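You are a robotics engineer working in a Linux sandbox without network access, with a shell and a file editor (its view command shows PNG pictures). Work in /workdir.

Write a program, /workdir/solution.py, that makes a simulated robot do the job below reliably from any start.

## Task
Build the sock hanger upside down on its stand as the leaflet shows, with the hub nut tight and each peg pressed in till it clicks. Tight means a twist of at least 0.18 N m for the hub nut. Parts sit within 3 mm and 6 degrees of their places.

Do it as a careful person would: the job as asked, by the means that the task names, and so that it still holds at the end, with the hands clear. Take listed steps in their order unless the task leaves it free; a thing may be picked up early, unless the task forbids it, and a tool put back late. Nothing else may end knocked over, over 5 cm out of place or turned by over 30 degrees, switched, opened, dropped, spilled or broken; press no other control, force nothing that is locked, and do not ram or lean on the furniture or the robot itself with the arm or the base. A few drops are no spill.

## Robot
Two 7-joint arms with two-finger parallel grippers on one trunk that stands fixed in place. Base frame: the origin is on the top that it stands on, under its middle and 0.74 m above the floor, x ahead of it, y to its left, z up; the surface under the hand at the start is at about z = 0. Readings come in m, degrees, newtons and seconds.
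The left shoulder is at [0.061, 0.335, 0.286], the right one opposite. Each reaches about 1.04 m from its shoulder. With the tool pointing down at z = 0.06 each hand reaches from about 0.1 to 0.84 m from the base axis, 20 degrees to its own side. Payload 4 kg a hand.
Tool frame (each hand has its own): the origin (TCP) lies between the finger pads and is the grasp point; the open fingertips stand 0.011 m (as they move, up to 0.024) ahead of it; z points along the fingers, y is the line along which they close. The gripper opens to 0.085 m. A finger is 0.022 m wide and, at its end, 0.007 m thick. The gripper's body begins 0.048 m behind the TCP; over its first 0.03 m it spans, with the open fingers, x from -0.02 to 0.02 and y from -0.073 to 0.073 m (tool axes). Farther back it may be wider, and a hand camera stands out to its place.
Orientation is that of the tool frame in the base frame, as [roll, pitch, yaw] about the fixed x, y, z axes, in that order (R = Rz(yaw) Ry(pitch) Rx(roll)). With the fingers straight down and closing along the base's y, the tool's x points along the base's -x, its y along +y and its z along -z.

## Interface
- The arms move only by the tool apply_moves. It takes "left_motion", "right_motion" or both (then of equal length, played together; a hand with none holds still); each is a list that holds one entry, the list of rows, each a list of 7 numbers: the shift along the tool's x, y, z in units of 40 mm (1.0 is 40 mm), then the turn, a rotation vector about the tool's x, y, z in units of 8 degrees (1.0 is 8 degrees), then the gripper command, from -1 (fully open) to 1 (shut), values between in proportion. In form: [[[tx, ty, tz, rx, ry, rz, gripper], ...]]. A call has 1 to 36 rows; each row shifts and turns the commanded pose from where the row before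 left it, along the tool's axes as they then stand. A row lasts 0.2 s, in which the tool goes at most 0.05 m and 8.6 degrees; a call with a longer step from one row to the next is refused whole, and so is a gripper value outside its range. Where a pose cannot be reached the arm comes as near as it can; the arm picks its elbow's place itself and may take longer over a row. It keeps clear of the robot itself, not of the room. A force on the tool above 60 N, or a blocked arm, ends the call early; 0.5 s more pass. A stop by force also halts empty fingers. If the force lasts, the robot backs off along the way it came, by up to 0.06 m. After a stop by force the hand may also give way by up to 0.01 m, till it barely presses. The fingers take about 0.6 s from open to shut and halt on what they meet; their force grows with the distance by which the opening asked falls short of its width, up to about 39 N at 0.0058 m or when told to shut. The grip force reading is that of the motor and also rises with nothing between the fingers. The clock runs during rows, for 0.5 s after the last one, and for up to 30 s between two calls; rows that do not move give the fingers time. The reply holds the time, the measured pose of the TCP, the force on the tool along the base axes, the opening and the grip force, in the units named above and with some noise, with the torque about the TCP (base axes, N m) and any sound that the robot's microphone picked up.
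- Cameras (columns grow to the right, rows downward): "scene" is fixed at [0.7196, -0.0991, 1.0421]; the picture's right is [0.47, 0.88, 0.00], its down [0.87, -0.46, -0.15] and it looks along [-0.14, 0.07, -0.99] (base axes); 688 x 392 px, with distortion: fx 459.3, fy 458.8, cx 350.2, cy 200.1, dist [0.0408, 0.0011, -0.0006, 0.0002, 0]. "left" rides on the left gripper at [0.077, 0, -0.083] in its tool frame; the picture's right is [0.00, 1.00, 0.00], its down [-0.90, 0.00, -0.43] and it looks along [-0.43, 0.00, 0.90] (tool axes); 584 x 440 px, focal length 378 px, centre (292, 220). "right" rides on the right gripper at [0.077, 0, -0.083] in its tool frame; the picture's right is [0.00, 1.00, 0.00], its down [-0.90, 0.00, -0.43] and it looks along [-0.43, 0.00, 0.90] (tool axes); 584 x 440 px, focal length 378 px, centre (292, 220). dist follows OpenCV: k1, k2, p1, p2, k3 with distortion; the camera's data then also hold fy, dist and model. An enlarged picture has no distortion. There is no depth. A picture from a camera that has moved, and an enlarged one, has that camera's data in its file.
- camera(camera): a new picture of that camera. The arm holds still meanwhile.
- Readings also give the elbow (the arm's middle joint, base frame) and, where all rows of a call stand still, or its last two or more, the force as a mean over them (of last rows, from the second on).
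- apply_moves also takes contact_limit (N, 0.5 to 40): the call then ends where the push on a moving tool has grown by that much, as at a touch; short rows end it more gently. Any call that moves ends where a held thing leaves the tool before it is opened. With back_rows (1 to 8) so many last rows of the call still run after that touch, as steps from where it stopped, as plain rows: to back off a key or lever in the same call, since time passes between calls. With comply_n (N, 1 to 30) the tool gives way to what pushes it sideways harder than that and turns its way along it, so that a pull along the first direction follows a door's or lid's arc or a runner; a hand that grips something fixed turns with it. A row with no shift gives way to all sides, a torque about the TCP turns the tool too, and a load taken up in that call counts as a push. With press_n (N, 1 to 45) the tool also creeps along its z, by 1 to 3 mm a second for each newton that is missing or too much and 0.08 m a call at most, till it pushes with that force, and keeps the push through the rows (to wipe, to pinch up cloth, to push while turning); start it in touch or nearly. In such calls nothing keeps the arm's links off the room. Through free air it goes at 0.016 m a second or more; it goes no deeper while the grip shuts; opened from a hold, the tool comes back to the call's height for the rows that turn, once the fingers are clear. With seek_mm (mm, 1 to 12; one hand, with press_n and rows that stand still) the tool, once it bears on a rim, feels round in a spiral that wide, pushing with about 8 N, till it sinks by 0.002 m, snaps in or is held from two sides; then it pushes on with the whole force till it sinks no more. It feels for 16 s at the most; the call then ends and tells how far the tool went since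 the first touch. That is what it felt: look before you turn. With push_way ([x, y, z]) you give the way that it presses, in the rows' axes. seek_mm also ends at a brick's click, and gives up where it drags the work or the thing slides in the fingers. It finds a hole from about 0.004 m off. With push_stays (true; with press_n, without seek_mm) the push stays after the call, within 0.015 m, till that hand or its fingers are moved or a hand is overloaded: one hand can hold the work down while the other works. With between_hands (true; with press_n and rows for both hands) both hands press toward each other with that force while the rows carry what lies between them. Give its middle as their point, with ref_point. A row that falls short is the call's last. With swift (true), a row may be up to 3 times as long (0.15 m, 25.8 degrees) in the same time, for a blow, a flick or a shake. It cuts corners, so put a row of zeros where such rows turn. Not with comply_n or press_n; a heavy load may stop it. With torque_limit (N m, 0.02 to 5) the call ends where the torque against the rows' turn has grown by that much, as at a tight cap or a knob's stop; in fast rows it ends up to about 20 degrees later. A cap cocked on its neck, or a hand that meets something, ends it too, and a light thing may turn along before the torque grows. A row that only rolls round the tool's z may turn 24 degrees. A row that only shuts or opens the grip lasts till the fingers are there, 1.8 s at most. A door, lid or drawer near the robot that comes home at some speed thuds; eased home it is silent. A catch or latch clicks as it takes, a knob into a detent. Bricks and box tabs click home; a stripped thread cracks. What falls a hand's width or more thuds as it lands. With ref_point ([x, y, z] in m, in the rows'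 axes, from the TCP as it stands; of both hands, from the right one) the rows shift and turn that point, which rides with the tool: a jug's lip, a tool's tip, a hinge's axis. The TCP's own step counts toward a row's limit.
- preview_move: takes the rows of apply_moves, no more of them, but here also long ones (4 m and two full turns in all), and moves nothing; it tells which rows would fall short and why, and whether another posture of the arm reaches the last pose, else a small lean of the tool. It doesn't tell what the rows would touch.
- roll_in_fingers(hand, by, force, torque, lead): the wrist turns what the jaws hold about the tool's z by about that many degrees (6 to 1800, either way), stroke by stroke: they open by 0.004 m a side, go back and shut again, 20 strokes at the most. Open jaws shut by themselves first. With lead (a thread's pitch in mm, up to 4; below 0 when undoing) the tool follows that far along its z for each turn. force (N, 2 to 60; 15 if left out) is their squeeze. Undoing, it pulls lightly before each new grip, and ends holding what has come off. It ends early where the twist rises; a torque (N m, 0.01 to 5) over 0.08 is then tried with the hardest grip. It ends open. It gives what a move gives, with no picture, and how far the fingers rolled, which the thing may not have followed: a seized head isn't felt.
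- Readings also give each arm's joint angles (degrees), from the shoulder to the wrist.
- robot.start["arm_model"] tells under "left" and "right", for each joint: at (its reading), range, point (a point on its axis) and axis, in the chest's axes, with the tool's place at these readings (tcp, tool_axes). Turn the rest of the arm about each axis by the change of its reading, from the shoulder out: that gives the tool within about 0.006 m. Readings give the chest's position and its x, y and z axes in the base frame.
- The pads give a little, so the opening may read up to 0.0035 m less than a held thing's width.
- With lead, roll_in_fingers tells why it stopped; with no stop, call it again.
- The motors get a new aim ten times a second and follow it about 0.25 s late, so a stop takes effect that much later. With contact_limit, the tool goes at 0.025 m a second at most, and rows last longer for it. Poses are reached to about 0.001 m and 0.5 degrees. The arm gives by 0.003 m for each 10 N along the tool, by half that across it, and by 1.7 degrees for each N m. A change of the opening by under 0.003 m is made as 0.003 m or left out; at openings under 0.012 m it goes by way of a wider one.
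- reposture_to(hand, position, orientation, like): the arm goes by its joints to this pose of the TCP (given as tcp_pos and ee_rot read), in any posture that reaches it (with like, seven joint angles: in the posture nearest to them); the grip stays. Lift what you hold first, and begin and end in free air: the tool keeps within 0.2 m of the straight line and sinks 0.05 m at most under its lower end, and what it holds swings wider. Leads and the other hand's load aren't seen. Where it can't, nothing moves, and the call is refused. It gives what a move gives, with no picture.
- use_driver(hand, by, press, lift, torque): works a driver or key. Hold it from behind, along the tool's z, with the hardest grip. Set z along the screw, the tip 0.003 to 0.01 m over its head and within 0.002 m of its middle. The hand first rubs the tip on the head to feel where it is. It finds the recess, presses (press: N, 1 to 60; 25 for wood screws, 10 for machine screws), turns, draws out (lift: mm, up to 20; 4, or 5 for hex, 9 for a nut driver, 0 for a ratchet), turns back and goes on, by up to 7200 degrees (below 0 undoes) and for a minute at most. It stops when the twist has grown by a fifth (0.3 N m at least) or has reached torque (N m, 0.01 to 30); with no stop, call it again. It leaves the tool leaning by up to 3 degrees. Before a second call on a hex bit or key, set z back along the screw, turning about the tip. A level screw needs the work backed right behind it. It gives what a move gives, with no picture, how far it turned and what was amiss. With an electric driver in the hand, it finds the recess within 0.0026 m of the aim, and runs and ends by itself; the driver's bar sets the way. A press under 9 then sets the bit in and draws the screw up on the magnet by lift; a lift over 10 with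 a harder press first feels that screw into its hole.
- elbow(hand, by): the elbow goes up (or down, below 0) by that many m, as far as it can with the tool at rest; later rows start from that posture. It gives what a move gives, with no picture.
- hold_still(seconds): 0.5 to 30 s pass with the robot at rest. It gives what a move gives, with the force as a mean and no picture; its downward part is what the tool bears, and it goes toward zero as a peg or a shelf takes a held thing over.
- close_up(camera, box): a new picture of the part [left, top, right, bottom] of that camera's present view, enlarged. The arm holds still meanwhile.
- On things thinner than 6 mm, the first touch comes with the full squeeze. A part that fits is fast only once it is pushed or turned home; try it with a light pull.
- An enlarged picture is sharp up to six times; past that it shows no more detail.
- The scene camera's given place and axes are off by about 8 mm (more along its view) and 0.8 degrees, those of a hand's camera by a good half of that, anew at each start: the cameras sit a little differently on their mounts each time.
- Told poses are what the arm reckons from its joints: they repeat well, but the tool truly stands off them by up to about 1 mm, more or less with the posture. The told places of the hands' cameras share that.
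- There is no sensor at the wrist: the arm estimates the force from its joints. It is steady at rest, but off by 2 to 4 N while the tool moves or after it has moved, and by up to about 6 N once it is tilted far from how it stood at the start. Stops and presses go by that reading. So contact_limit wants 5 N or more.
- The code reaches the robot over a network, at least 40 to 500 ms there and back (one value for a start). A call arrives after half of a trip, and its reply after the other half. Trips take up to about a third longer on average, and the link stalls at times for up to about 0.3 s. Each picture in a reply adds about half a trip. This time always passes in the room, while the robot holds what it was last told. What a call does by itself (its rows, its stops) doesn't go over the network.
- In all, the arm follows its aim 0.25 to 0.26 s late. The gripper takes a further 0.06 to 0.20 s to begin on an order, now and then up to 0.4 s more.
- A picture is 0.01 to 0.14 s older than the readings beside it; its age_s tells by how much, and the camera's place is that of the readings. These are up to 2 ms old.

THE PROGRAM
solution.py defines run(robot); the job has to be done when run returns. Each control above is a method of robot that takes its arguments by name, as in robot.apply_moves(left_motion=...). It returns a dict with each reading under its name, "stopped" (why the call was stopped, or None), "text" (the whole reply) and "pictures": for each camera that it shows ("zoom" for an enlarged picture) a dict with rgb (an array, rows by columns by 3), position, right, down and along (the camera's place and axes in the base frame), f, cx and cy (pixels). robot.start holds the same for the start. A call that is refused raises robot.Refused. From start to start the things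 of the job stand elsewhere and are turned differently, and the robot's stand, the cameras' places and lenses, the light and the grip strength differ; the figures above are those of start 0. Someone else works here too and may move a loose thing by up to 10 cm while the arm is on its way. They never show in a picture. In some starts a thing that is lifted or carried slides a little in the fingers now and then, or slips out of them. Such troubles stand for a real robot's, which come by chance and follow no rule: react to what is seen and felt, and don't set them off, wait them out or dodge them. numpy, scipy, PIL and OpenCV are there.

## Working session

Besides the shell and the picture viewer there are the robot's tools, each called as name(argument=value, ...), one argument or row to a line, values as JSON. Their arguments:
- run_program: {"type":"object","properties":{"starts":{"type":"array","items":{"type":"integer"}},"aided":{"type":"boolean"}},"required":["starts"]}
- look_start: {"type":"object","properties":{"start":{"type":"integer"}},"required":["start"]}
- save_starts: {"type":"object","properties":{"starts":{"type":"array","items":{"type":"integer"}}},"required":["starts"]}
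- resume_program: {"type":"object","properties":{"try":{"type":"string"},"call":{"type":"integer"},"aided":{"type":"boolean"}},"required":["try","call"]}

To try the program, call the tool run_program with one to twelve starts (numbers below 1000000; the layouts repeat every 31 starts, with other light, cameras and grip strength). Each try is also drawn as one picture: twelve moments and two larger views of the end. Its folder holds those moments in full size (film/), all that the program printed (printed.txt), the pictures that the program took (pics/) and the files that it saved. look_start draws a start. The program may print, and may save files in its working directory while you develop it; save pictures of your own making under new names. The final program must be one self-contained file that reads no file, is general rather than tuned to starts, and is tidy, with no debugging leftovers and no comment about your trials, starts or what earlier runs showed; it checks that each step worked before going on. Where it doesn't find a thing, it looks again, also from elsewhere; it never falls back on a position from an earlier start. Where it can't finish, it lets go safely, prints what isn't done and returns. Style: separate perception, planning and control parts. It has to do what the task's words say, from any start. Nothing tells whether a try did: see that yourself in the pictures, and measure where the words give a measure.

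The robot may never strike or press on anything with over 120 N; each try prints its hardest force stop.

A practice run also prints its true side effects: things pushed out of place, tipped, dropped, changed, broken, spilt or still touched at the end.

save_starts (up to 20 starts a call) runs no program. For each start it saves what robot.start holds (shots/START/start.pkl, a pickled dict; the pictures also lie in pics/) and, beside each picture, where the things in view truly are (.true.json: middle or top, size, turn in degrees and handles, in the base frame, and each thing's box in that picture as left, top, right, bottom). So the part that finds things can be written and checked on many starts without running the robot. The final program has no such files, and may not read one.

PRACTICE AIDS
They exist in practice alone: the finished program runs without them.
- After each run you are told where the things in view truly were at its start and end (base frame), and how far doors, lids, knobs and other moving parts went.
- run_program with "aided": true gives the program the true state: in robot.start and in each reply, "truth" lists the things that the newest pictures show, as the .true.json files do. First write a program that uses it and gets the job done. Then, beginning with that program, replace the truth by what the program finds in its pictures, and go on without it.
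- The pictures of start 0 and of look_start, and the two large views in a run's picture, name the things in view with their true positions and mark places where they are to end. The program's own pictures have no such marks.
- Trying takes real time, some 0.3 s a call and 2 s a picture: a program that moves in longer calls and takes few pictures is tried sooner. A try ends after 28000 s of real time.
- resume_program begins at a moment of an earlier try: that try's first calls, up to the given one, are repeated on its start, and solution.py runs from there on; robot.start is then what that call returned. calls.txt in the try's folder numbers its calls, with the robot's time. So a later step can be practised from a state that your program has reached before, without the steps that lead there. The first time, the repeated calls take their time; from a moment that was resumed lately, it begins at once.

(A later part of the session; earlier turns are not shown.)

```bash
cd /workdir; ls runs | head -70 | tr '\n' ' '; grep -n "calibrate ->" runs/023_start12/trace.txt | cat -A | cut -c1-80
```

```text
002_start1 003_start1 004_start0 005_start3 006_start0 006_start4 006_start8 007_start3 008_start3 009_start3 010_start0 010_start1 010_start11 010_start3 010_start5 010_start9 011_start1 011_start11 011_start3 011_start5 012_start0 012_start11 012_start2 012_start4 013_start0 014_start0 015_start1 015_start10 015_start6 015_start7 015_start8 016_start1 017_start1 018_start1 019_start0 019_start1 019_start2 019_start5 019_start6 019_start9 020_start1 021_start1 022_start1 023_start12 023_start13 023_start14 023_start15 fake0 fake1 fake11 fake11t fake1t fake3 fake5 fake5t fake6 fake7 fake9 18: 11   21.2  calibrate -> (<-3.0 1.5 -0.9 y-0.5 t1>, <504.7 -10.5 0.1 y90.3 t0
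30: 20   39.2  calibrate -> (<-0.9 -3.1 -2.4 y-0.1 t0>, <504.6 -9.3 -1.6 y90.3 t
```

```bash
cd /workdir/dev; sed -i 's/(\\d+) \\S+ +calibrate/(\\d+) +\\S+ +calibrate/' /tmp/call.py; timeout 570 python /tmp/call.py
```

```text
014_start0 l c=[ 2.6  5.1 -0.8  0.3  0.1 -0.2] <505.0 -109.3 76.3 y135.6 t0> 0.75 (old  0.7) 1.8s ['0.75/0.0', '0.75/0.1', '0.75/0.0']
014_start0 r c=[-1.3  3.8 -6.8  0.1 -0.2  0.1] <504.8 -109.8 75.2 y135.0 t0> 0.72 (old 0.71) 1.5s ['0.72/0.1', '0.72/0.0', '0.72/0.0']
015_start1 l c=[-4.3 -2.9  3.6  0.3  0.3 -0.4] <505.2 -8.9 75.6 y135.7 t0> 0.73 (old 0.72) 1.5s ['0.72/0.1', '0.73/0.0', '0.72/0.1']
015_start1 r c=[-1.2  1.1  0.9  0.1  0.4 -0.2] <505.8 -10.6 74.8 y135.2 t0> 0.71 (old 0.71) 1.6s ['0.71/0.1', '0.71/0.0', '0.71/0.0']
015_start10 l c=[ 6.4  1.9 -2.5 -0.4  0.2 -0.3] <504.4 -9.6 76.4 y135.7 t0> 0.72 (old 0.72) 1.5s ['0.73/0.0', '0.73/0.1', '0.73/0.0']
015_start10 r c=[-0.2 -2.3  2.3 -0.6  0.2 -0.5] <503.9 -9.6 73.7 y135.4 t0> 0.72 (old 0.71) 1.5s ['0.71/0.0', '0.72/0.0', '0.71/0.1']
015_start6 l c=[-0.2 -0.2 -5.1  0.1  0.1 -0.3] <505.5 -10.1 76.5 y135.3 t0> 0.69 (old 0.68) 1.5s ['0.70/0.2', '0.69/0.0', '0.68/0.1']
015_start6 r c=[-1.5  3.4  9.7  0.3  0.4  0.2] <504.8 -9.7 76.0 y135.2 t0> 0.69 (old 0.68) 1.6s ['0.68/0.1', '0.69/0.0', '0.69/0.0']
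015_start7 l c=[ 0.4 -3.   4.6  0.8 -0.4 -0.6] <505.5 -9.3 76.1 y135.3 t0> 0.75 (old 0.75) 1.4s ['0.74/0.0', '0.74/0.1', '0.74/0.0']
015_start7 r c=[-2.3  1.2 -4.3 -0.5 -0.  -0.1] <506.0 -9.7 76.4 y135.0 t0> 0.73 (old 0.73) 1.5s ['0.74/0.0', '0.74/0.0', '0.75/0.1']
015_start8 l c=[-1.4  1.2  0.7  0.3 -0.2  0.2] <506.6 -11.2 77.4 y134.9 t0> 0.70 (old  0.6) 1.4s ['0.69/0.1', '0.69/0.0', '0.69/0.1']
015_start8 r c=[ 0.4 -2.2 -4.2 -0.2 -0.2 -0.2] <504.8 -10.7 74.5 y134.9 t0> 0.74 (old 0.74) 1.4s ['0.75/0.1', '0.74/0.0', '0.75/0.1']
019_start0 l c=[ 2.4  5.1 -0.8  0.4  0.2 -0.1] <504.9 -109.2 76.1 y135.4 t0> 0.74 (old 0.73) 1.4s ['0.74/0.0', '0.74/0.1', '0.74/0.0']
019_start0 r c=[-1.4  4.3 -7.3  0.2 -0.1  0. ] <504.7 -109.8 75.6 y135.1 t0> 0.72 (old 0.71) 1.7s ['0.71/0.0', '0.72/0.1', '0.72/0.0']
019_start1 l c=[-4.2 -2.9  3.3  0.3  0.3 -0.3] <505.2 -9.1 76.0 y135.6 t0> 0.73 (old 0.72) 1.7s ['0.73/0.1', '0.72/0.0', '0.73/0.1']
019_start1 r c=[-1.2  1.   1.1  0.1  0.4 -0.1] <505.7 -10.4 74.8 y135.0 t0> 0.70 (old 0.69) 1.5s ['0.69/0.0', '0.70/0.1', '0.70/0.0']
019_start2 l c=[ 2.   5.7  9.2 -0.2  0.4 -0.9] <505.4 -1.4 75.6 y-179.3 t0> 0.64 (old 0.64) 1.4s ['0.65/0.1', '0.64/0.2', '0.65/0.1']
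019_start2 r c=[ 1.8  0.4  1.2  0.3  0.5 -0.2] <505.7 -3.5 74.9 y179.9 t0> 0.74 (old 0.73) 1.9s ['0.74/0.0', '0.73/0.0', '0.72/0.1']
019_start5 l c=[ 2.8  1.6 -7.1 -0.4  0.4 -0.9] <504.8 -9.9 76.4 y135.5 t0> 0.71 (old 0.70) 1.5s ['0.71/0.1', '0.69/0.2', '0.69/0.2']
019_start5 r c=[-2.  -0.2 -7.5 -0.3 -0.  -0.1] <505.1 -10.0 74.9 y135.2 t0> 0.78 (old 0.78) 1.6s ['0.78/0.0', '0.78/0.1', '0.78/0.0']
019_start6 l c=[-0.1 -0.4 -5.3  0.1  0.1 -0.3] <505.7 -10.0 76.5 y135.2 t0> 0.70 (old 0.69) 1.5s ['0.69/0.1', '0.69/0.1', '0.69/0.1']
019_start6 r c=[-1.4  4.   8.7  0.3  0.4  0.3] <504.8 -9.7 76.9 y135.1 t0> 0.67 (old 0.67) 1.6s ['0.67/0.1', '0.67/0.2', '0.67/0.1']
019_start9 l c=[ 0.8  1.1  0.   0.  -0.1 -0.3] <504.5 -10.2 76.3 y135.1 t0> 0.68 (old 0.68) 1.6s ['0.68/0.1', '0.68/0.1', '0.68/0.0']
019_start9 r c=[-2.9 -4.1  1.6 -0.  -0.2  0.2] <505.6 -10.4 74.7 y134.9 t0> 0.73 (old 0.73) 1.6s ['0.73/0.0', '0.73/0.0', '0.73/0.1']
023_start12 l c=[-3.   1.5 -0.9  0.3  0.5 -0.5] <504.7 -10.6 76.1 y135.3 t0> 0.74 (old  0.7) 1.7s ['0.73/0.1', '0.73/0.0', '0.73/0.1']
023_start12 r c=[-0.9 -3.1 -2.4  0.2 -0.  -0.1] <504.6 -9.4 74.4 y135.5 t0> 0.75 (old  0.7) 1.6s ['0.74/0.1', '0.75/0.0', '0.74/0.0']
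023_start13 l c=[ 2.1 -0.4 -6.   0.2  0.4 -0.1] <504.1 -10.3 76.8 y135.2 t0> 0.74 (old 0.74) 1.6s ['0.74/0.0', '0.74/0.1', '0.74/0.1']
023_start13 r c=[-0.6  2.1 -0.4 -0.5 -0.1  0. ] <505.9 -10.2 75.4 y135.2 t0> 0.70 (old 0.69) 1.7s ['0.69/0.0', '0.70/0.1', '0.70/0.1']
023_start14 l c=[ 0.2  1.5 -0.3  0.3  0.6 -1.1] <504.0 -9.7 75.5 y136.3 t0> 0.63 (old 0.63) 1.5s ['0.63/0.1', '0.63/0.1', '0.63/0.0']
023_start14 r c=[ 2.6 -7.8  1.1  0.2  0.5  0.3] <504.4 -9.0 75.5 y135.0 t0> 0.74 (old 0.37) 1.7s ['0.73/0.0', '0.74/0.0', '0.73/0.0']
023_start15 l c=[ 0.6 -3.4 -2.5 -0.2  0.1 -0.3] <504.3 -10.6 77.0 y135.3 t0> 0.71 (old 0.71) 1.6s ['0.71/0.0', '0.71/0.1', '0.70/0.1']
023_start15 r c=[ 1.  -3.1  4.8  0.5  0.2  0.1] <504.6 -9.9 75.4 y134.8 t0> 0.75 (old 0.74) 1.7s ['0.75/0.0', '0.74/0.0', '0.74/0.1']
```

```bash
cd /workdir; cat runs/023_start12/printed.txt | cut -c1-110; dev/tr 023_start12 70 101 150; dev/tr 023_start12 240 253 150
```

```text
[89 190s] Trying again: the hub nut is not where it was seen.
[100 217s] Trying again: the hub nut is not where it was seen.
[140 296s] Fitted arm 1 of 4.
[161 333s] Fitted arm 2 of 4.
[179 359s] Fitted arm 3 of 4.
[197 390s] Fitted arm 4 of 4.
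[219 473s] Fitted hub nut 1 of 1.
[237 598s] The hub nut is tight.
[252 622s] Trying again: the hub nut is not where it was seen.
[292 701s] Fitted yellow peg 1 of 4.
[323 758s] Fitted yellow peg 2 of 4.
[337 782s] Trying again: the yellow peg has slid too far to be passed over.
[373 851s] Fitted yellow peg 3 of 4.
[404 901s] Fitted yellow peg 4 of 4.
[435 951s] Fitted red peg 1 of 4.
[464 1002s] Fitted red peg 2 of 4.
[495 1057s] Fitted red peg 3 of 4.
[526 1111s] Fitted red peg 4 of 4.
[537 1132s] The sock hanger is built.
calls 537, t 1132, cpu 109
 70 152.6 # L mv6 +5.3s <387.0 -131.4 68.0 y-109.2 t10> g30.0 F[1, -1, 0] q64,52,9,71,2,63,50 
 71 152.6 # close_up left box=(183, 203, 410, 374)
 71 152.6 fit_pose -> (<399.2 -97.0 19.4 y-109.2 t86>, 0.7976)
 72 154.4 # L mv2 +1.8s <388.3 -129.0 56.4 y-109.2 t10> g30.0 F[0, -1, 0] q63,53,9,72,2,61,50 
 73 155.7 # L mv2 +1.3s <387.5 -128.3 57.6 y-109.2 t10> g30.0 F[1, -1, 0] q63,53,9,72,2,61,50 
 73 155.7 approach -> <388.9 -125.8 40.9 y-109.0 t10>
 74 157.4 # L mv2 cl=6 +1.7s <389.2 -124.9 40.9 y-109.2 t10> g30.0 q63,54,8,73,2,59,50 
 74 157.4 feel -> -0.0001813
 75 158.8 # L mv1 +1.4s <389.2 -125.2 41.1 y-109.2 t10> g16.8 q63,54,8,73,2,59,50 
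 75 158.8 shut_on -> True
 76 160.1 # L mv2 +1.3s <386.8 -130.3 69.3 y-109.2 t10> g16.8 F[0, 0, -1] q63,52,8,72,2,63,50 
 76 160.1 put_aside (left)
 76 160.1 plan_put_aside -> <361.3 -33.8 40.4 y-135.0 t11>
 77 162.4 # L mv5 +2.3s <361.4 -33.5 68.9 y-135.0 t11> g16.8 F[2, -2, 0] q60,40,4,98,12,44,70 
 78 164.7 # L mv2 cl=6 +2.3s <361.7 -33.5 41.1 y-134.9 t11> g16.8 F[1, 0, 0] q60,43,4,99,12,41,69 stopped=stopped in row 1 (left hand): the force on t
 78 164.7 feel -> 0.01271
 79 165.9 # L mv1 +1.2s <361.8 -33.5 41.0 y-134.9 t11> g30.4 F[1, 0, -1] q60,43,4,99,12,41,69 
 80 167.1 # L mv2 +1.2s <357.6 -37.4 68.5 y-134.9 t11> g30.4 F[1, 0, 0] q60,40,4,98,12,44,69 
 80 167.1 look_over (-9.185e-18, -0.05, (270), 0.16)
 81 172.2 # L mv21 +5.1s <554.5 -10.8 171.6 y0.1 t0> g85.1 F[0, -1, -1] q49,48,31,63,-23,75,-20 
 82 172.2 # camera left
 82 172.2 fit_pose -> (<504.4 -10.4 0.0 y90.3 t0>, 0.7147)
 82 172.2 find_parts -> (arm<503.5 -186.4 19.0 y-95.7 t0> s0.59, arm<601.4 -179.8 19.0 y-155.7 t0> s0.44, hub nut<624.5 -11.7 13.0 y90.3 t0> s0.67, ye
 82 172.2 plan_grasp -> Grasp(<360.5 86.5 41.1 y-41.7 t10> o26 w12 c2.8)
 82 172.2 plan_grasp -> None
 82 172.2 plan_grasp -> Grasp(<367.8 85.1 40.7 y138.3 t17> o26 w12 c2.3)
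 82 172.2 look_over (-0.05, 6.123e-18, (180), 0.16)
 83 177.4 # L mv12 +5.2s <504.2 -61.2 172.6 y-90.0 t0> g85.1 F[1, 0, 0] q47,44,11,65,-8,71,54 
 84 177.4 # camera left
 84 177.4 fit_pose -> (<504.6 -10.0 -0.2 y90.3 t0>, 0.79)
 84 177.4 find_parts -> (hub nut<622.6 -13.5 12.8 y90.3 t0> s0.89, yellow<381.1 -7.9 18.9 y-137.7 t87> s0.84, red<504.1 104.0 18.9 y90.3 t87> s0.70)
 84 177.4 look_over (3.062e-18, 0.05, (90), 0.16)
 85 182.1 # L mv12 +4.7s <455.0 -10.9 172.5 y-180.0 t0> g85.1 F[2, -1, 0] q34,36,-12,82,8,62,133 
 86 182.1 # camera left
 86 182.1 fit_pose -> (<504.8 -10.2 0.3 y90.3 t0>, 0.6629)
 86 182.1 find_parts -> (arm<507.8 -194.2 19.3 y90.3 t0> s0.60, arm<553.9 -203.9 19.3 y-173.7 t0> s0.47, hub nut<622.8 -11.5 13.3 y90.3 t0> s0.86, hub
 86 182.1 plan_grasp -> None
 86 182.1 plan_grasp -> None
 86 182.1 inspect (left, hub nut<532.7 8.0 13.3 y90.3 t0> s0.48)
 87 190.1 # L mv28 +8.0s <533.6 7.1 139.8 y44.6 t0> g85.1 F[0, 0, 1] q56,49,44,74,-34,70,-56 
 88 190.1 # camera left
 88 190.1 fit_pose -> (<504.6 -10.9 0.2 y90.3 t0>, 0.6632)
 88 190.1 find_parts -> (arm<593.7 -194.4 19.2 y-131.7 t0> s0.46, arm<497.6 -187.0 19.2 y-101.7 t0> s0.44, hub nut<624.6 -10.2 13.2 y90.3 t0> s0.90, y
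 89 190.1 # close_up left box=(104, 30, 478, 312)
 89 190.1 locate -> hub nut<534.0 -6.0 17.9 y90.5 t3> s0.28
 89 190.1 find_parts -> (yellow<479.7 -95.6 92.3 y132.3 t87> s0.48, red<532.1 77.2 92.3 y90.3 t87> s0.51)
 89 190.1 PRINT Trying again: the hub nut is not where it was seen.
 89 190.1 clear_the_stand ()
 89 190.1 plan_grasp -> Grasp(<624.6 -10.2 41.7 y-29.7 t0> o42 w28 c0.8)
 89 190.1 plan_grasp -> Grasp(<624.6 -10.2 41.7 y-29.7 t0> o42 w28 c0.8)
 89 190.1 plan_grasp -> Grasp(<360.5 86.5 41.1 y-41.7 t10> o26 w12 c2.8)
 89 190.1 plan_grasp -> None
 89 190.1 plan_grasp -> Grasp(<367.8 85.1 40.7 y138.3 t17> o26 w12 c2.3)
 89 190.1 plan_grasp -> Grasp(<379.5 -16.8 40.0 y-131.7 t3> o26 w12 c0.7)
 89 190.1 plan_grasp -> Grasp(<390.1 -4.9 40.0 y-131.7 t3> o26 w12 c0.6)
 89 190.1 plan_grasp -> Grasp(<502.0 97.0 39.8 y-89.7 t3> o26 w12 c0.5)
 89 190.1 plan_grasp -> Grasp(<502.0 92.1 39.2 y-89.7 t3> o26 w12 c1.2)
 89 190.1 look_over (-9.185e-18, -0.05, (270), 0.16)
 90 197.8 # L mv7 +7.7s <555.1 -11.8 172.4 y0.0 t0> g85.1 F[1, -1, 0] q50,48,33,63,-24,76,-20 
 91 197.8 # camera left
 91 197.8 fit_pose -> (<504.5 -10.5 0.1 y90.3 t0>, 0.6954)
 91 197.8 find_parts -> (arm<503.6 -194.5 19.1 y90.3 t0> s0.59, arm<603.5 -179.9 19.1 y-155.7 t0> s0.53, hub nut<624.5 -11.8 13.1 y90.3 t0> s0.72, yel
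 91 197.8 look_over (-0.05, 6.123e-18, (180), 0.16)
 92 202.7 # L mv12 +4.9s <504.9 -61.2 172.4 y-90.0 t0> g85.1 q47,45,12,65,-9,71,54 
 93 202.7 # camera left
 93 202.7 fit_pose -> (<504.6 -10.0 -0.2 y90.3 t0>, 0.7897)
 93 202.7 find_parts -> (hub nut<622.6 -13.5 12.8 y90.3 t0> s0.89, yellow<381.1 -7.9 18.9 y-137.7 t87> s0.85, red<504.1 104.0 18.9 y90.3 t87> s0.69)
 93 202.7 look_over (3.062e-18, 0.05, (90), 0.16)
 94 207.3 # L mv12 +4.6s <455.5 -10.9 173.2 y179.7 t0> g85.1 F[1, 0, 0] q35,36,-9,82,6,62,134 
 95 207.3 # camera left
 95 207.3 fit_pose -> (<504.9 -10.0 0.3 y90.3 t0>, 0.6613)
 95 207.3 find_parts -> (arm<507.9 -193.9 19.3 y90.3 t0> s0.60, arm<553.9 -203.7 19.3 y-173.7 t0> s0.47, hub nut<620.9 -11.3 13.3 y90.3 t0> s0.86, hub
 95 207.3 plan_grasp -> None
 95 207.3 plan_grasp -> None
 96 212.0 # L mv11 +4.7s <453.0 418.9 331.2 y-120.4 t0> g85.1 F[2, -1, -1] q-4,12,11,88,-2,80,136 
 97 213.3 # L mv2 +1.3s <450.0 419.7 330.2 y-120.0 t0> g85.1 F[1, -1, 0] q-4,12,11,88,-2,80,136 
 97 213.3 inspect (right, hub nut<532.8 8.2 13.3 y90.3 t0> s0.49)
 98 217.2 # R mv11 +3.9s <532.9 8.6 137.9 y44.8 t0> g85.1 F[2, 1, -1] q28,46,-15,70,12,66,1 
 99 217.2 # camera right
 99 217.2 fit_pose -> (<504.8 -9.6 -1.5 y90.3 t0>, 0.7348)
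 99 217.2 find_parts -> (arm<599.8 -185.1 17.5 y-137.7 t0> s0.49, hub nut<624.8 -8.9 11.5 y90.3 t0> s0.90, yellow<373.2 -19.5 17.6 y-143.7 t87> s0.63,
100 217.2 # close_up right box=(108, 40, 479, 320)
100 217.2 locate -> hub nut<534.4 -5.2 17.6 y90.2 t1> s0.29
100 217.2 find_parts -> (yellow<455.1 13.0 90.6 y-143.7 t87> s0.34, red<534.3 78.6 90.6 y90.3 t87> s0.48)
100 217.2 PRINT Trying again: the hub nut is not where it was seen.
100 217.2 clear_the_stand ()
100 217.2 plan_grasp -> Grasp(<624.8 -8.9 40.0 y-29.7 t0> o42 w28 c0.8)
100 217.2 plan_grasp -> Grasp(<624.8 -8.9 40.0 y-29.7 t0> o42 w28 c0.8)
100 217.2 plan_grasp -> Grasp(<360.6 86.8 39.1 y-41.7 t10> o26 w12 c2.4)
100 217.2 plan_grasp -> Grasp(<366.5 81.6 39.1 y-41.7 t10> o26 w12 c3.2)
100 217.2 plan_grasp -> Grasp(<379.0 -15.9 40.0 y-137.7 t3> o26 w12 c0.7)
100 217.2 plan_grasp -> Grasp(<390.8 -5.3 40.0 y-137.7 t3> o26 w12 c0.7)
100 217.2 plan_grasp -> Grasp(<502.2 98.3 38.1 y-89.7 t3> o26 w12 c0.5)
100 217.2 plan_grasp -> Grasp(<502.2 93.5 37.5 y-89.7 t3> o26 w12 c1.2)
100 217.2 look_over (-9.185e-18, -0.05, (270), 0.16)
101 225.4 # R mv7 +8.2s <555.2 -8.7 168.5 y0.4 t0> g85.1 F[1, 1, 0] q31,45,-4,66,3,70,-35 
240 602.7 # R mv3 +2.6s <505.2 -9.2 144.7 y-4.6 t0> g41.9 F[1, 1, 0] q37,40,2,78,-2,61,-39 
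241 603.9 # R mv2 +1.2s <505.1 -9.0 134.5 y-4.6 t0> g41.9 F[1, 0, -1] q37,41,2,79,-2,60,-39 
242 605.7 # R mv2 cl=6 +1.8s <505.1 -9.4 116.1 y-4.6 t0> g41.9 F[0, 1, 1] q37,42,2,80,-2,57,-39 
242 605.7 feel -> -5.96e-05
243 607.7 # R mv1 +2.0s <505.1 -9.9 116.3 y-4.6 t0> g28.1 F[0, -1, 1] q37,42,2,80,-2,57,-39 
243 607.7 shut_on -> True
244 609.4 # R mv3 torque_limit=0.15 +1.7s <505.1 -9.2 116.3 y0.1 t0> g28.1 F[1, 2, 0] q36,42,1,80,-1,57,-35 stopped=stopped in row 3 (right hand): the
244 609.4 turn_against -> True
245 610.7 # R mv1 +1.3s <505.1 -9.1 116.3 y0.1 t0> g41.6 F[1, 2, 0] q36,42,1,80,-1,57,-35 
246 612.0 # R mv2 +1.3s <504.8 -8.9 144.3 y0.1 t0> g41.6 F[3, 1, 0] q36,40,1,78,-1,61,-35 
247 613.9 # R mv3 +1.9s <504.7 -8.9 205.2 y0.1 t0> g85.1 F[1, 0, 0] q36,37,1,73,-1,70,-35 
248 613.9 # camera right
248 613.9 fit_pose -> (<454.3 42.1 80.9 y135.3 t0>, 0.9886)
248 613.9 fit_pose -> (<454.5 -59.8 80.9 y-134.6 t0>, 0.9588)
248 613.9 fit_pose -> (<556.0 -58.4 80.9 y-44.2 t0>, 0.9749)
248 613.9 fit_pose -> (<554.8 42.4 80.9 y45.0 t0>, 0.9825)
248 613.9 clear_the_stand ()
248 613.9 plan_grasp -> None
248 613.9 plan_grasp -> None
248 613.9 plan_grasp -> Grasp(<373.2 -21.9 38.0 y-137.7 t3> o26 w12 c0.7)
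248 613.9 plan_grasp -> Grasp(<384.9 -11.2 38.0 y-137.7 t3> o26 w12 c0.7)
248 613.9 plan_grasp -> Grasp(<504.4 99.1 38.1 y-89.7 t3> o26 w12 c0.7)
248 613.9 plan_grasp -> Grasp(<504.4 91.2 37.4 y-89.7 t3> o26 w12 c1.2)
249 618.4 # R mv11 +4.5s <449.2 -419.6 330.6 y-50.0 t0> g85.1 F[1, 1, 0] q3,12,20,89,-4,80,-32 
249 618.4 inspect (left, hub nut<534.4 9.4 11.8 y90.3 t0> s0.47)
250 622.2 # L mv11 +3.8s <535.1 9.6 139.4 y0.0 t0> g85.1 F[2, 0, -1] q45,45,22,73,-18,66,-22 
251 622.2 # camera left
251 622.2 fit_pose -> (<504.2 -10.2 0.2 y90.3 t0>, 0.6732)
251 622.2 find_parts -> (yellow<374.8 -14.3 19.4 y-137.7 t87> s0.84, yellow<413.1 -194.7 19.4 y-95.7 t87> s0.42, red<501.4 91.8 19.4 y96.3 t87> s0.85)
252 622.2 # close_up left box=(155, 74, 432, 283)
252 622.2 find_parts -> (yellow<462.7 -1.8 92.4 y-137.7 t87> s0.51, red<541.6 64.0 92.4 y96.3 t87> s0.52)
252 622.2 PRINT Trying again: the hub nut is not where it was seen.
252 622.2 clear_the_stand ()
252 622.2 plan_grasp -> Grasp(<371.0 -23.9 38.1 y-137.7 t3> o26 w12 c0.9)
252 622.2 plan_grasp -> Grasp(<387.1 -9.2 38.1 y-137.7 t3> o26 w12 c0.9)
252 622.2 plan_grasp -> Grasp(<500.2 102.6 39.5 y-83.7 t11> o26 w12 c2.1)
252 622.2 plan_grasp -> Grasp(<501.9 87.3 40.9 y96.3 t17> o26 w12 c2.9)
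252 622.2 look_over (-9.185e-18, -0.05, (270), 0.16)
253 628.3 # L mv2 +6.1s <554.6 -10.1 173.2 y0.5 t0> g85.1 F[1, -1, 0] q45,47,23,63,-17,74,-24 
```

```bash
cd /workdir; cat runs/023_start13/printed.txt runs/023_start15/printed.txt | cut -c1-110; dev/tr 023_start15 28 60 130 | grep -v "# [LR]"; dev/tr 023_start15 148 172 130 | grep -v "# [LR]"
```

```text
[45 92s] Trying again: the hub nut is not where it was seen.
[56 119s] Trying again: the hub nut is not where it was seen.
[59 126s] Trying again: the hub nut is not where it was seen.
[97 200s] Fitted arm 1 of 4.
[117 238s] Fitted arm 2 of 4.
[136 272s] Fitted arm 3 of 4.
[157 310s] Fitted arm 4 of 4.
[171 335s] Trying again: the hub nut needs another grip.
[197 430s] Fitted hub nut 1 of 1.
[214 553s] The hub nut is tight.
[230 579s] Trying again: the hub nut is not where it was seen.
[270 658s] Fitted yellow peg 1 of 4.
[302 712s] Fitted yellow peg 2 of 4.
[331 760s] Fitted yellow peg 3 of 4.
[362 821s] Fitted yellow peg 4 of 4.
[391 873s] Fitted red peg 1 of 4.
[421 924s] Fitted red peg 2 of 4.
[452 982s] Fitted red peg 3 of 4.
[457 992s] Trying again: the red peg is not where it was seen.
[489 1056s] Fitted red peg 4 of 4.
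[500 1077s] The sock hanger is built.
calls 500, t 1077, cpu 109
[45 95s] Trying again: the hub nut is not where it was seen.
[59 127s] Trying again: the hub nut is not where it was seen.
[94 194s] Fitted arm 1 of 4.
[112 227s] Fitted arm 2 of 4.
[131 260s] Fitted arm 3 of 4.
[150 290s] Fitted arm 4 of 4.
[157 304s] Trying again: the hub nut is not where it was seen.
[164 319s] Trying again: the hub nut is not where it was seen.
[167 325s] Trying again: the hub nut is not where it was seen.
[170 331s] Trying again: the hub nut is not where it was seen.
[196 420s] Fitted hub nut 1 of 1.
[232 627s] The hub nut is tight.
[283 717s] Fitted yellow peg 1 of 4.
[313 766s] Fitted yellow peg 2 of 4.
[345 817s] Fitted yellow peg 3 of 4.
[376 869s] Fitted yellow peg 4 of 4.
[407 921s] Fitted red peg 1 of 4.
[435 974s] Fitted red peg 2 of 4.
[466 1026s] Fitted red peg 3 of 4.
[495 1074s] Fitted red peg 4 of 4.
[507 1096s] The sock hanger is built.
calls 507, t 1096, cpu 101
 28 53.5 approach -> <592.2 -27.1 41.8 y79.0 t13>
 29 55.2 feel -> -2.479e-05
 30 56.6 shut_on -> True
 31 57.8 put_aside (right)
 31 57.8 plan_put_aside -> <613.1 -9.9 42.3 y-180.0 t3>
 33 64.3 feel -> 0.01312
 35 66.7 look_over (-9.185e-18, -0.05, (270), 0.16)
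 37 72.8 # camera right
 37 72.8 fit_pose -> (<504.3 -9.6 -0.6 y89.8 t0>, 0.7784)
 37 72.8 find_parts -> (arm<559.8 -179.7 18.4 y173.8 t0> s0.61, arm<453.7 -219.4 18.4 y89.8 t0> s0.49, yellow<522.2 96.3 18.5 y101
 37 72.8 look_over (-0.05, 6.123e-18, (180), 0.16)
 39 77.5 # camera right
 39 77.5 fit_pose -> (<504.5 -9.6 -0.5 y89.7 t0>, 0.7318)
 39 77.5 find_parts -> (hub nut<364.1 -102.9 12.5 y89.7 t0> s0.65, yellow<526.4 98.2 18.6 y107.7 t87> s0.77, yellow<640.1 172.3 18
 39 77.5 look_over (3.062e-18, 0.05, (90), 0.16)
 41 86.7 # camera right
 41 86.7 fit_pose -> (<504.7 -9.7 -0.3 y89.8 t0>, 0.6701)
 41 86.7 find_parts -> (arm<550.2 -177.9 18.7 y161.8 t0> s0.50, hub nut<534.8 8.2 12.7 y89.8 t0> s0.46, yellow<528.5 96.1 18.8 y10
 41 86.7 plan_grasp -> None
 41 86.7 plan_grasp -> None
 42 91.5 inspect (left, hub nut<534.8 8.2 12.7 y89.8 t0> s0.46)
 44 94.8 # camera left
 44 94.8 fit_pose -> (<504.2 -11.0 1.1 y90.3 t0>, 0.6802)
 44 94.8 find_parts -> (arm<459.3 -205.3 20.1 y96.3 t0> s0.49, arm<587.4 -220.5 20.1 y-113.7 t0> s0.41, hub nut<366.7 -97.8 14.1 y
 45 94.8 # close_up left box=(105, 34, 478, 315)
 45 94.8 locate -> hub nut<534.4 -5.8 14.1 y89.8 t2> s0.13
 45 94.8 find_parts -> (yellow<549.1 75.2 93.2 y108.3 t87> s0.50, red<608.1 15.4 93.2 y-173.7 t87> s0.50)
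 45 94.8 PRINT Trying again: the hub nut is not where it was seen.
 45 94.8 clear_the_stand ()
 45 94.8 plan_grasp -> None
 45 94.8 plan_grasp -> None
 45 94.8 plan_grasp -> Grasp(<520.9 101.7 40.4 y102.3 t11> o26 w12 c2.2)
 45 94.8 plan_grasp -> Grasp(<524.2 86.7 41.8 y102.3 t17> o26 w12 c2.9)
 45 94.8 plan_grasp -> Grasp(<614.3 -12.4 40.8 y0.3 t3> o26 w12 c1.2)
 45 94.8 plan_grasp -> Grasp(<630.2 -12.3 40.8 y0.3 t3> o26 w12 c0.9)
 45 94.8 inspect (left, hub nut<366.7 -97.8 14.1 y90.3 t0> s0.45)
 48 103.7 # camera left
 48 103.7 fit_pose -> (<504.2 -9.9 0.9 y90.3 t0>, 0.7812)
 48 103.7 find_parts -> (arm<459.3 -216.1 19.9 y90.3 t0> s0.44, hub nut<364.7 -102.6 13.9 y90.3 t0> s0.50)
 49 103.7 # close_up left box=(151, 80, 426, 287)
 49 103.7 locate -> hub nut<361.1 -103.7 13.0 y88.6 t0> s0.73
 49 103.7 inspect -> hub nut<361.1 -103.7 13.0 y88.6 t0> s0.73
 49 103.7 plan_grasp -> Grasp(<361.1 -103.8 41.5 y-31.4 t0> o42 w28 c0.1)
 49 103.7 look_over (-9.185e-18, -0.05, (270), 0.16)
 51 110.0 # camera left
 51 110.0 fit_pose -> (<503.9 -10.7 1.2 y90.3 t0>, 0.6786)
 51 110.0 find_parts -> (arm<560.9 -180.4 20.2 y174.3 t0> s0.66, arm<457.2 -215.0 20.2 y90.3 t0> s0.59, yellow<520.9 95.3 20.3 y10
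 51 110.0 look_over (-0.05, 6.123e-18, (180), 0.16)
 53 114.7 # camera left
 53 114.7 fit_pose -> (<503.8 -10.0 0.9 y90.3 t0>, 0.742)
 53 114.7 find_parts -> (hub nut<364.3 -104.7 13.9 y90.3 t0> s0.81, yellow<639.8 179.0 20.0 y-125.7 t87> s0.81, yellow<524.7 98.0 
 53 114.7 look_over (3.062e-18, 0.05, (90), 0.16)
 55 119.4 # camera left
 55 119.4 fit_pose -> (<504.4 -9.8 1.3 y90.3 t0>, 0.6353)
 55 119.4 find_parts -> (arm<561.5 -181.5 20.3 y168.3 t0> s0.53, arm<461.7 -214.1 20.3 y90.3 t0> s0.35, hub nut<534.3 8.3 14.3 y90
 55 119.4 plan_grasp -> None
 55 119.4 plan_grasp -> None
 56 124.0 inspect (right, hub nut<534.3 8.3 14.3 y90.3 t0> s0.51)
 58 127.2 # camera right
 58 127.2 fit_pose -> (<504.4 -9.8 -0.5 y89.9 t0>, 0.7374)
 58 127.2 find_parts -> (arm<587.9 -216.1 18.5 y-114.1 t0> s0.45, arm<457.9 -197.7 18.5 y95.9 t0> s0.34, yellow<524.2 92.1 18.6 y1
 59 127.2 # close_up right box=(98, 39, 477, 325)
 59 127.2 locate -> hub nut<536.2 -6.3 19.9 y90.5 t1> s0.25
 59 127.2 find_parts -> (yellow<548.0 83.9 91.6 y107.9 t87> s0.47, red<608.5 15.7 91.6 y-174.1 t87> s0.48)
 59 127.2 PRINT Trying again: the hub nut is not where it was seen.
 59 127.2 clear_the_stand ()
 59 127.2 plan_grasp -> Grasp(<522.0 102.7 38.8 y101.9 t11> o26 w12 c2.2)
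 59 127.2 plan_grasp -> Grasp(<525.2 87.7 40.2 y101.9 t17> o26 w12 c2.9)
 59 127.2 plan_grasp -> Grasp(<614.5 -12.1 39.1 y-0.1 t3> o26 w12 c1.2)
 59 127.2 plan_grasp -> Grasp(<630.3 -12.2 39.1 y-0.1 t3> o26 w12 c0.9)
 59 127.2 look_over (-9.185e-18, -0.05, (270), 0.16)
150 290.4 # close_up right box=(0, 0, 584, 440)
150 290.4 fit_pose -> (<559.0 35.7 81.8 y39.9 t1>, 0.9444)
150 290.4 lay_arm -> True
150 290.4 PRINT Fitted arm 4 of 4.
150 290.4 check_the_arms ()
152 295.3 # camera right
152 295.3 fit_pose -> (<505.0 -10.0 75.8 y130.1 t0>, 0.739)
152 295.3 fit_pose -> (<505.0 -10.0 75.8 y129.4 t0>, 0.7257)
152 295.3 fit_pose -> (<505.0 -10.0 75.8 y130.7 t0>, 0.7398)
152 295.3 fit_pose -> (<505.0 -10.0 75.9 y130.0 t0>, 0.7383)
152 295.3 fit_pose -> (<458.7 44.8 81.5 y130.1 t0>, 0.8812)
152 295.3 fit_pose -> (<449.9 -56.6 81.4 y-139.9 t0>, 0.8445)
152 295.3 fit_pose -> (<551.2 -65.2 81.9 y-50.0 t1>, 0.9641)
152 295.3 fit_pose -> (<559.3 35.8 81.4 y39.9 t1>, 0.9451)
152 295.3 check_the_arms -> True
152 295.3 fit (hub nut, 0)
154 300.3 inspect (left, hub nut<534.6 8.3 12.7 y89.8 t0> s0.45)
156 304.4 # camera left
156 304.4 fit_pose -> (<504.1 -9.9 0.8 y90.3 t0>, 0.5818)
156 304.4 find_parts -> (yellow<521.1 96.2 19.9 y102.3 t87> s0.79, red<616.1 -9.2 19.9 y-179.7 t87> s0.62)
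157 304.4 # close_up left box=(148, 79, 426, 288)
157 304.4 locate -> hub nut<534.3 -6.8 13.0 y89.7 t0> s0.13
157 304.4 find_parts -> (yellow<551.0 74.3 92.9 y108.3 t87> s0.41)
157 304.4 PRINT Trying again: the hub nut is not where it was seen.
157 304.4 fit (hub nut, 0)
157 304.4 search (hub nut)
157 304.4 take_stock ()
159 310.4 # camera left
159 310.4 fit_pose -> (<505.2 -9.7 1.0 y90.3 t0>, 0.8158)
161 314.2 # camera scene
161 314.2 fit_pose -> (<503.2 -12.6 -5.7 y89.4 t1>, 0.6878)
161 314.2 find_parts -> (hub nut<687.7 227.8 13.8 y90.3 t0> s0.45, hub nut<394.2 496.2 13.8 y90.3 t0> s0.51, hub nut<365.5 -104.0 
161 314.2 inspect (left, hub nut<365.5 -104.0 13.8 y90.3 t0> s0.78)
163 319.2 # camera left
163 319.2 fit_pose -> (<504.5 -9.6 1.1 y90.3 t0>, 0.8672)
163 319.2 find_parts -> ()
164 319.2 # close_up left box=(148, 78, 424, 286)
164 319.2 find_parts -> (yellow<285.0 -43.4 93.2 y144.3 t87> s0.34)
164 319.2 PRINT Trying again: the hub nut is not where it was seen.
164 319.2 fit (hub nut, 0)
164 319.2 inspect (left, hub nut<687.7 227.8 13.8 y90.3 t0> s0.45)
166 325.1 # camera left
166 325.1 fit_pose -> (<505.1 -10.0 1.1 y90.3 t0>, 0.3556)
166 325.1 find_parts -> (yellow<638.9 169.5 20.1 y-131.7 t87> s0.86, yellow<658.0 252.1 20.1 y-149.7 t87> s0.86, yellow<518.3 106.
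167 325.1 # close_up left box=(104, 34, 477, 316)
167 325.1 locate -> yellow<645.6 176.0 20.6 y47.1 t88> s0.81
167 325.1 locate -> yellow<663.7 255.3 20.5 y31.6 t86> s0.80
167 325.1 PRINT Trying again: the hub nut is not where it was seen.
167 325.1 fit (hub nut, 0)
167 325.1 inspect (left, hub nut<394.2 496.2 13.8 y90.3 t0> s0.51)
169 330.9 # camera left
169 330.9 fit_pose -> (<505.2 -10.0 1.1 y90.3 t0>, 0.4234)
169 330.9 find_parts -> (red<321.4 269.3 20.1 y96.3 t87> s0.52)
170 330.9 # close_up left box=(101, 33, 475, 315)
170 330.9 PRINT Trying again: the hub nut is not where it was seen.
170 330.9 fit (hub nut, 0)
170 330.9 search (hub nut)
170 330.9 take_stock ()
```

```bash
cd /workdir/dev; python rp.py 023_start15 41 48 161 163 164 166
```

```text
(no output)
```

View /workdir/pics/m.png

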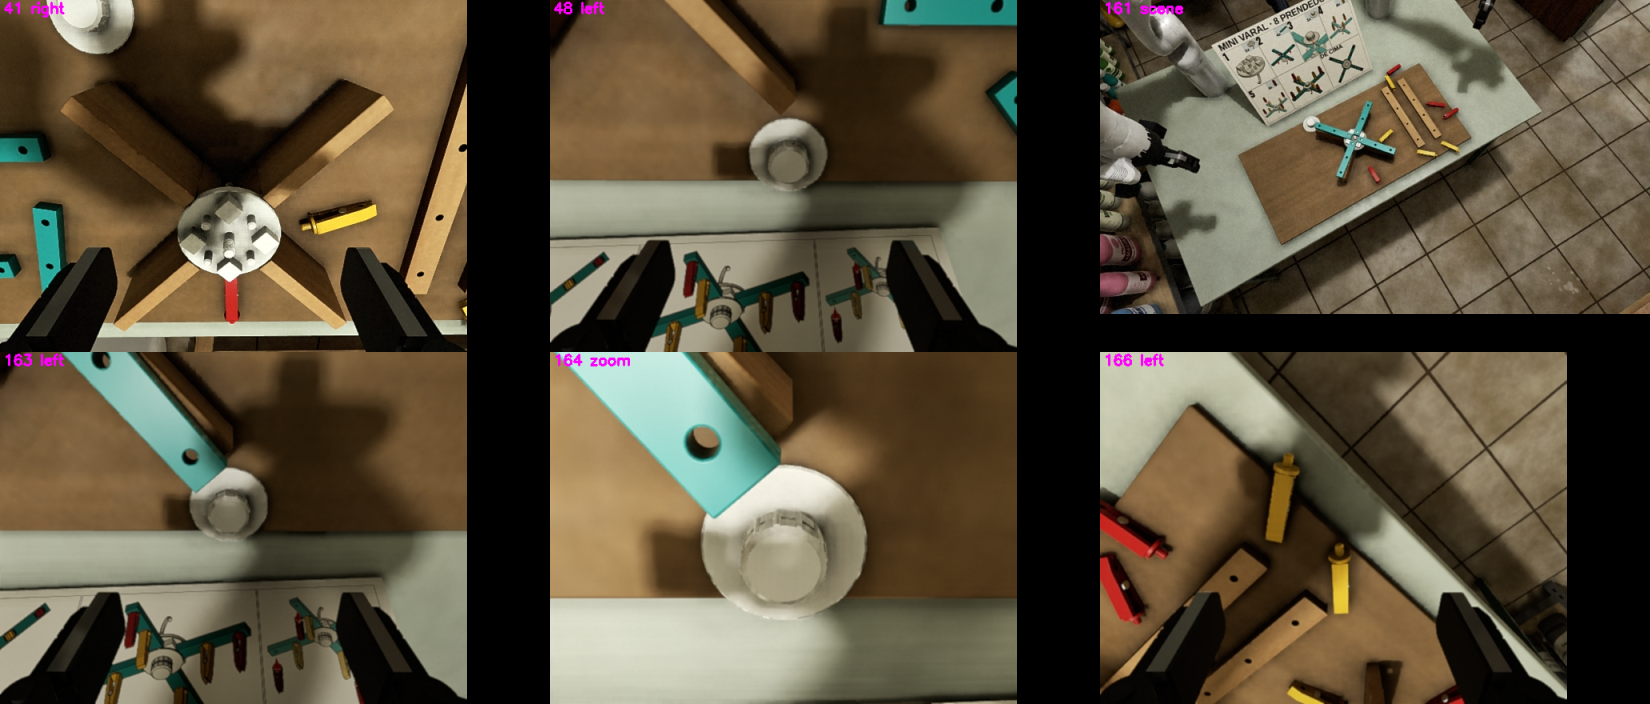

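```bash
cd /workdir; dev/tr 023_start13 159 172 170 | grep -v "# [LR]"; echo; dev/tr 023_start13 452 462 200 | grep -v "# [LR]"; echo; dev/tr 023_start15 190 232 260 | grep -E "screw|roll_in|turn_ag|fit_pose|nut_on"; echo; dev/tr 023_start12 325 338 170 | grep -v "# [LR]"
```

```text
159 314.5 # camera right
159 314.5 fit_pose -> (<506.0 -10.4 76.1 y129.7 t0>, 0.6022)
159 314.5 fit_pose -> (<506.1 -10.5 76.1 y128.8 t0>, 0.5868)
159 314.5 fit_pose -> (<506.6 -10.5 76.1 y133.0 t0>, 0.5143)
159 314.5 fit_pose -> (<506.0 -10.4 76.1 y130.3 t0>, 0.6286)
159 314.5 fit_pose -> (<460.3 44.4 82.0 y130.5 t1>, 0.7314)
159 314.5 fit_pose -> (<451.5 -56.2 81.3 y-139.8 t0>, 0.7469)
159 314.5 fit_pose -> (<553.0 -64.3 82.4 y-49.0 t0>, 0.8064)
159 314.5 fit_pose -> (<561.0 36.1 81.9 y40.3 t1>, 0.8886)
159 314.5 check_the_arms -> True
159 314.5 fit (hub nut, 0)
160 318.3 inspect (left, hub nut<670.9 204.6 12.4 y90.3 t0> s0.69)
162 322.0 # camera left
162 322.0 fit_pose -> (<504.3 -11.3 0.8 y90.1 t0>, 0.9035)
162 322.0 find_parts -> (hub nut<671.8 209.1 13.8 y90.1 t0> s0.77, yellow<488.8 116.3 19.9 y126.1 t87> s0.72, red<539.7 267.2 19.9 y168.1 t87> s0.85)
163 322.0 # close_up left box=(105, 37, 469, 311)
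163 322.0 locate -> hub nut<671.4 207.8 12.7 y89.9 t23> s0.82
163 322.0 inspect -> hub nut<671.4 207.8 12.7 y89.9 t23> s0.82
163 322.0 pick (left, hub nut<671.4 207.8 12.7 y89.9 t23> s0.82)
163 322.0 plan_grasp -> Grasp(<678.1 207.9 40.2 y-0.2 t9> o42 w28 c2.7)
163 322.0 approach (left, hub nut<671.4 207.8 12.7 y89.9 t23> s0.82, <678.1 207.9 40.2 y-0.2 t9>, 0.042)
165 326.6 # close_up left box=(154, 144, 417, 342)
165 326.6 fit_pose -> (<671.7 207.5 12.5 y89.9 t23>, 0.8048)
168 330.9 approach -> <678.4 207.6 40.1 y-0.2 t9>
169 332.6 feel -> 0.0001829
170 334.1 shut_on -> True
171 335.3 hand_over (left, right)
171 335.3 plan_handover -> None
171 335.3 PRINT Trying again: the hub nut needs another grip.
171 335.3 put_aside (left)
171 335.3 plan_put_aside -> <521.2 -147.8 40.9 y-45.0 t14>

452 981.7 # close_up left box=(162, 121, 403, 303)
452 981.7 fit_pose -> (<454.0 -60.3 82.2 y-134.2 t0>, 0.8122)
452 981.7 fit_pose -> (<421.6 -93.6 111.4 y-131.9 t1>, 0.7398)
452 981.7 fit_pose -> (<421.6 -93.8 112.6 y-131.9 t1>, 0.6875)
452 981.7 fit_pose -> (<421.8 -93.7 120.8 y-132.2 t1>, 0.6201)
452 981.7 peg_height -> -0.001135
452 981.7 press_peg -> True
452 981.7 PRINT Fitted red peg 3 of 4.
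452 981.7 fit (red peg, 3)
453 986.0 inspect (right, red<324.2 276.2 18.4 y168.2 t87> s0.81)
456 991.7 # camera right
456 991.7 fit_pose -> (<505.5 -9.4 -0.5 y90.3 t0>, 0.5072)
456 991.7 find_parts -> (red<322.3 276.4 18.6 y162.3 t87> s0.79)
457 991.7 # close_up right box=(149, 66, 433, 280)
457 991.7 locate -> red<323.6 276.9 16.7 y-14.9 t73> s0.72
457 991.7 PRINT Trying again: the red peg is not where it was seen.
457 991.7 fit (red peg, 3)
457 991.7 search (red peg)
457 991.7 take_stock ()
459 1000.3 # camera right
459 1000.3 fit_pose -> (<507.7 -9.9 -0.6 y90.2 t0>, 0.9249)
461 1004.1 # camera scene
461 1004.1 fit_pose -> (<499.4 -13.5 -7.5 y90.3 t1>, 0.4633)
461 1004.1 find_parts -> (arm<523.1 68.9 18.5 y-131.8 t0> s0.35, hub nut<478.1 358.8 12.5 y90.2 t0> s0.45, yellow<403.9 74.1 18.6 y126.2 t87> s0.55, yellow<511.9 70.5 18.6 y126.2 t87> s0.51, yellow<41
461 1004.1 inspect (right, red<298.4 276.4 18.6 y174.2 t87> s0.66)

193 417.6 # R roll_in_fingers by=720 torque=0.4 lead=1.25 +49.2s <504.9 -10.6 120.7 y-140.0 t1> g42.0 F[2, -1, 1] q58,46,42,83,-33,62,-151 fingers rolled=720.0 strokes=5
193 417.6 screw -> 
193 417.6 nut_on_stud (right)
196 419.9 fit_pose -> (<504.6 -9.9 92.2 y129.9 t0>, 0.7067)
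196 419.9 nut_on_stud -> hub nut<504.6 -9.9 92.2 y129.9 t0> s0.71
202 489.1 # R roll_in_fingers by=720 torque=0.4 lead=1.25 +59.0s <505.0 -10.2 119.6 y-5.2 t1> g42.0 F[0, 0, 2] q38,42,4,80,-2,59,-39 fingers rolled=720.0 strokes=6
202 489.1 screw -> 
202 489.1 nut_on_stud (right)
205 491.7 fit_pose -> (<504.9 -9.7 90.0 y129.9 t0>, 0.683)
205 491.7 nut_on_stud -> hub nut<504.9 -9.7 90.0 y129.9 t0> s0.68
209 547.1 # R roll_in_fingers by=720 torque=0.4 lead=1.25 +50.8s <504.9 -10.0 117.8 y-63.3 t0> g42.0 F[1, 0, 2] q46,43,18,81,-14,58,-88 stopped=the twist at the wrist rose to the torque asked for fingers rolled=420.0 strokes=6
209 547.1 screw -> the twist at the wrist rose to the torque asked for
211 553.9 turn_against -> False
211 553.9 nut_on_stud (right)
214 556.5 fit_pose -> (<504.8 -9.7 88.5 y129.9 t0>, 0.7606)
214 556.5 nut_on_stud -> hub nut<504.8 -9.7 88.5 y129.9 t0> s0.76
218 591.9 # R roll_in_fingers by=720 torque=0.4 lead=1.25 +29.0s <504.5 -10.0 117.7 y-6.5 t0> g41.6 F[0, 1, 0] q37,42,3,80,-3,57,-40 stopped=the twist at the wrist rose to the torque asked for fingers rolled=163.0 strokes=4
218 591.9 screw -> the twist at the wrist rose to the torque asked for
220 599.1 turn_against -> False
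220 599.1 nut_on_stud (right)
223 601.7 fit_pose -> (<505.0 -9.5 88.8 y129.9 t0>, 0.7301)
223 601.7 nut_on_stud -> hub nut<505.0 -9.5 88.8 y129.9 t0> s0.73
227 621.8 # R roll_in_fingers by=720 torque=0.4 lead=1.25 +14.9s <505.5 -9.8 118.3 y-4.0 t0> g41.2 F[0, 1, 2] q37,42,3,80,-2,58,-38 stopped=the twist at the wrist rose to the torque asked for fingers rolled=41.0 strokes=2
227 621.8 screw -> the twist at the wrist rose to the torque asked for
229 624.7 turn_against -> True
229 624.7 nut_on_stud (right)
232 627.3 fit_pose -> (<504.9 -9.4 88.5 y129.9 t0>, 0.6966)
232 627.3 nut_on_stud -> hub nut<504.9 -9.4 88.5 y129.9 t0> s0.70

326 763.7 # camera left
326 763.7 fit_pose -> (<505.5 -11.0 0.5 y90.2 t0>, 0.9037)
326 763.7 find_parts -> (yellow<571.4 293.4 19.6 y-113.8 t87> s0.88, yellow<535.5 282.9 19.6 y114.2 t87> s0.83, yellow<420.7 176.6 19.6 y-179.8 t87> s0.44, yellow<398.8 1
327 763.7 # close_up left box=(154, 75, 437, 289)
327 763.7 locate -> yellow<571.7 293.2 20.5 y-113.2 t89> s0.86
327 763.7 locate -> yellow<536.2 287.7 20.1 y115.9 t88> s0.78
327 763.7 inspect -> yellow<571.7 293.2 20.5 y-113.2 t89> s0.86
327 763.7 pick (left, yellow<571.7 293.2 20.5 y-113.2 t89> s0.86)
327 763.7 plan_grasp -> Grasp(<573.7 297.1 40.6 y66.8 t1> o26 w12 c0.8)
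327 763.7 approach (left, yellow<571.7 293.2 20.5 y-113.2 t89> s0.86, <573.7 297.1 40.6 y66.8 t1>, 0.0261)
329 768.2 # close_up left box=(151, 149, 438, 365)
329 768.2 fit_pose -> (<571.5 292.8 20.5 y-113.3 t89>, 0.8075)
332 772.5 approach -> <573.5 296.7 40.7 y66.7 t1>
333 774.2 feel -> 0.0004588
334 775.6 shut_on -> True
335 776.8 hand_over (left, right)
335 776.8 plan_handover -> (<504.6 220.7 117.9 y-90.1 t45>, <37.5 0.0 20.7 y-180.0 t90>)
337 782.0 # close_up left box=(128, 166, 463, 418)
337 782.0 fit_load -> (Load(yellow peg [-5.1, 0.1, 23.1, -0.2, -87.1, -0.3] w12), 0.6772)
337 782.0 PRINT Trying again: the yellow peg has slid too far to be passed over.
337 782.0 put_aside (left)
337 782.0 plan_put_aside -> <400.1 -11.5 42.2 y179.6 t6>
```

```bash
cd /workdir; dev/tr 023_start13 461 472 200 | grep -v "# [LR]"; cd dev; python rp.py 023_start13 456 457 464 465
```

```text
461 1004.1 # camera scene
461 1004.1 fit_pose -> (<499.4 -13.5 -7.5 y90.3 t1>, 0.4633)
461 1004.1 find_parts -> (arm<523.1 68.9 18.5 y-131.8 t0> s0.35, hub nut<478.1 358.8 12.5 y90.2 t0> s0.45, yellow<403.9 74.1 18.6 y126.2 t87> s0.55, yellow<511.9 70.5 18.6 y126.2 t87> s0.51, yellow<41
461 1004.1 inspect (right, red<298.4 276.4 18.6 y174.2 t87> s0.66)
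463 1009.7 # camera right
463 1009.7 fit_pose -> (<507.7 -9.4 -0.6 y90.2 t0>, 0.7652)
463 1009.7 find_parts -> (hub nut<317.0 228.1 12.4 y90.2 t0> s0.49, red<321.0 276.7 18.5 y162.2 t87> s0.82)
464 1009.7 # close_up right box=(150, 67, 434, 280)
464 1009.7 locate -> red<322.9 277.2 15.5 y-15.0 t72> s0.76
464 1009.7 inspect -> red<322.9 277.2 15.5 y-15.0 t72> s0.76
464 1009.7 pick (right, red<322.9 277.2 15.5 y-15.0 t72> s0.76)
464 1009.7 plan_grasp -> Grasp(<322.3 274.9 38.6 y-15.0 t19> o26 w12 c1.1)
464 1009.7 approach (right, red<322.9 277.2 15.5 y-15.0 t72> s0.76, <322.3 274.9 38.6 y-15.0 t19>, 0.0261)
466 1017.3 # close_up right box=(152, 143, 435, 356)
466 1017.3 fit_pose -> (<321.9 277.4 15.5 y-15.4 t72>, 0.6031)
467 1019.1 approach -> <321.3 275.1 38.6 y-15.4 t19>
468 1020.8 feel -> -0.001363
469 1022.2 shut_on -> True
470 1023.5 hand_over (right, left)
470 1023.5 plan_handover -> (<507.2 190.9 209.2 y-89.8 t45>, <-40.5 0.0 20.8 y-0.0 t90>)
472 1027.1 # close_up right box=(128, 167, 459, 417)
472 1027.1 fit_load -> (Load(red peg [-7.0, 0.1, 20.8, 129.0, -0.0, 125.2] w12), 0.7284)
```

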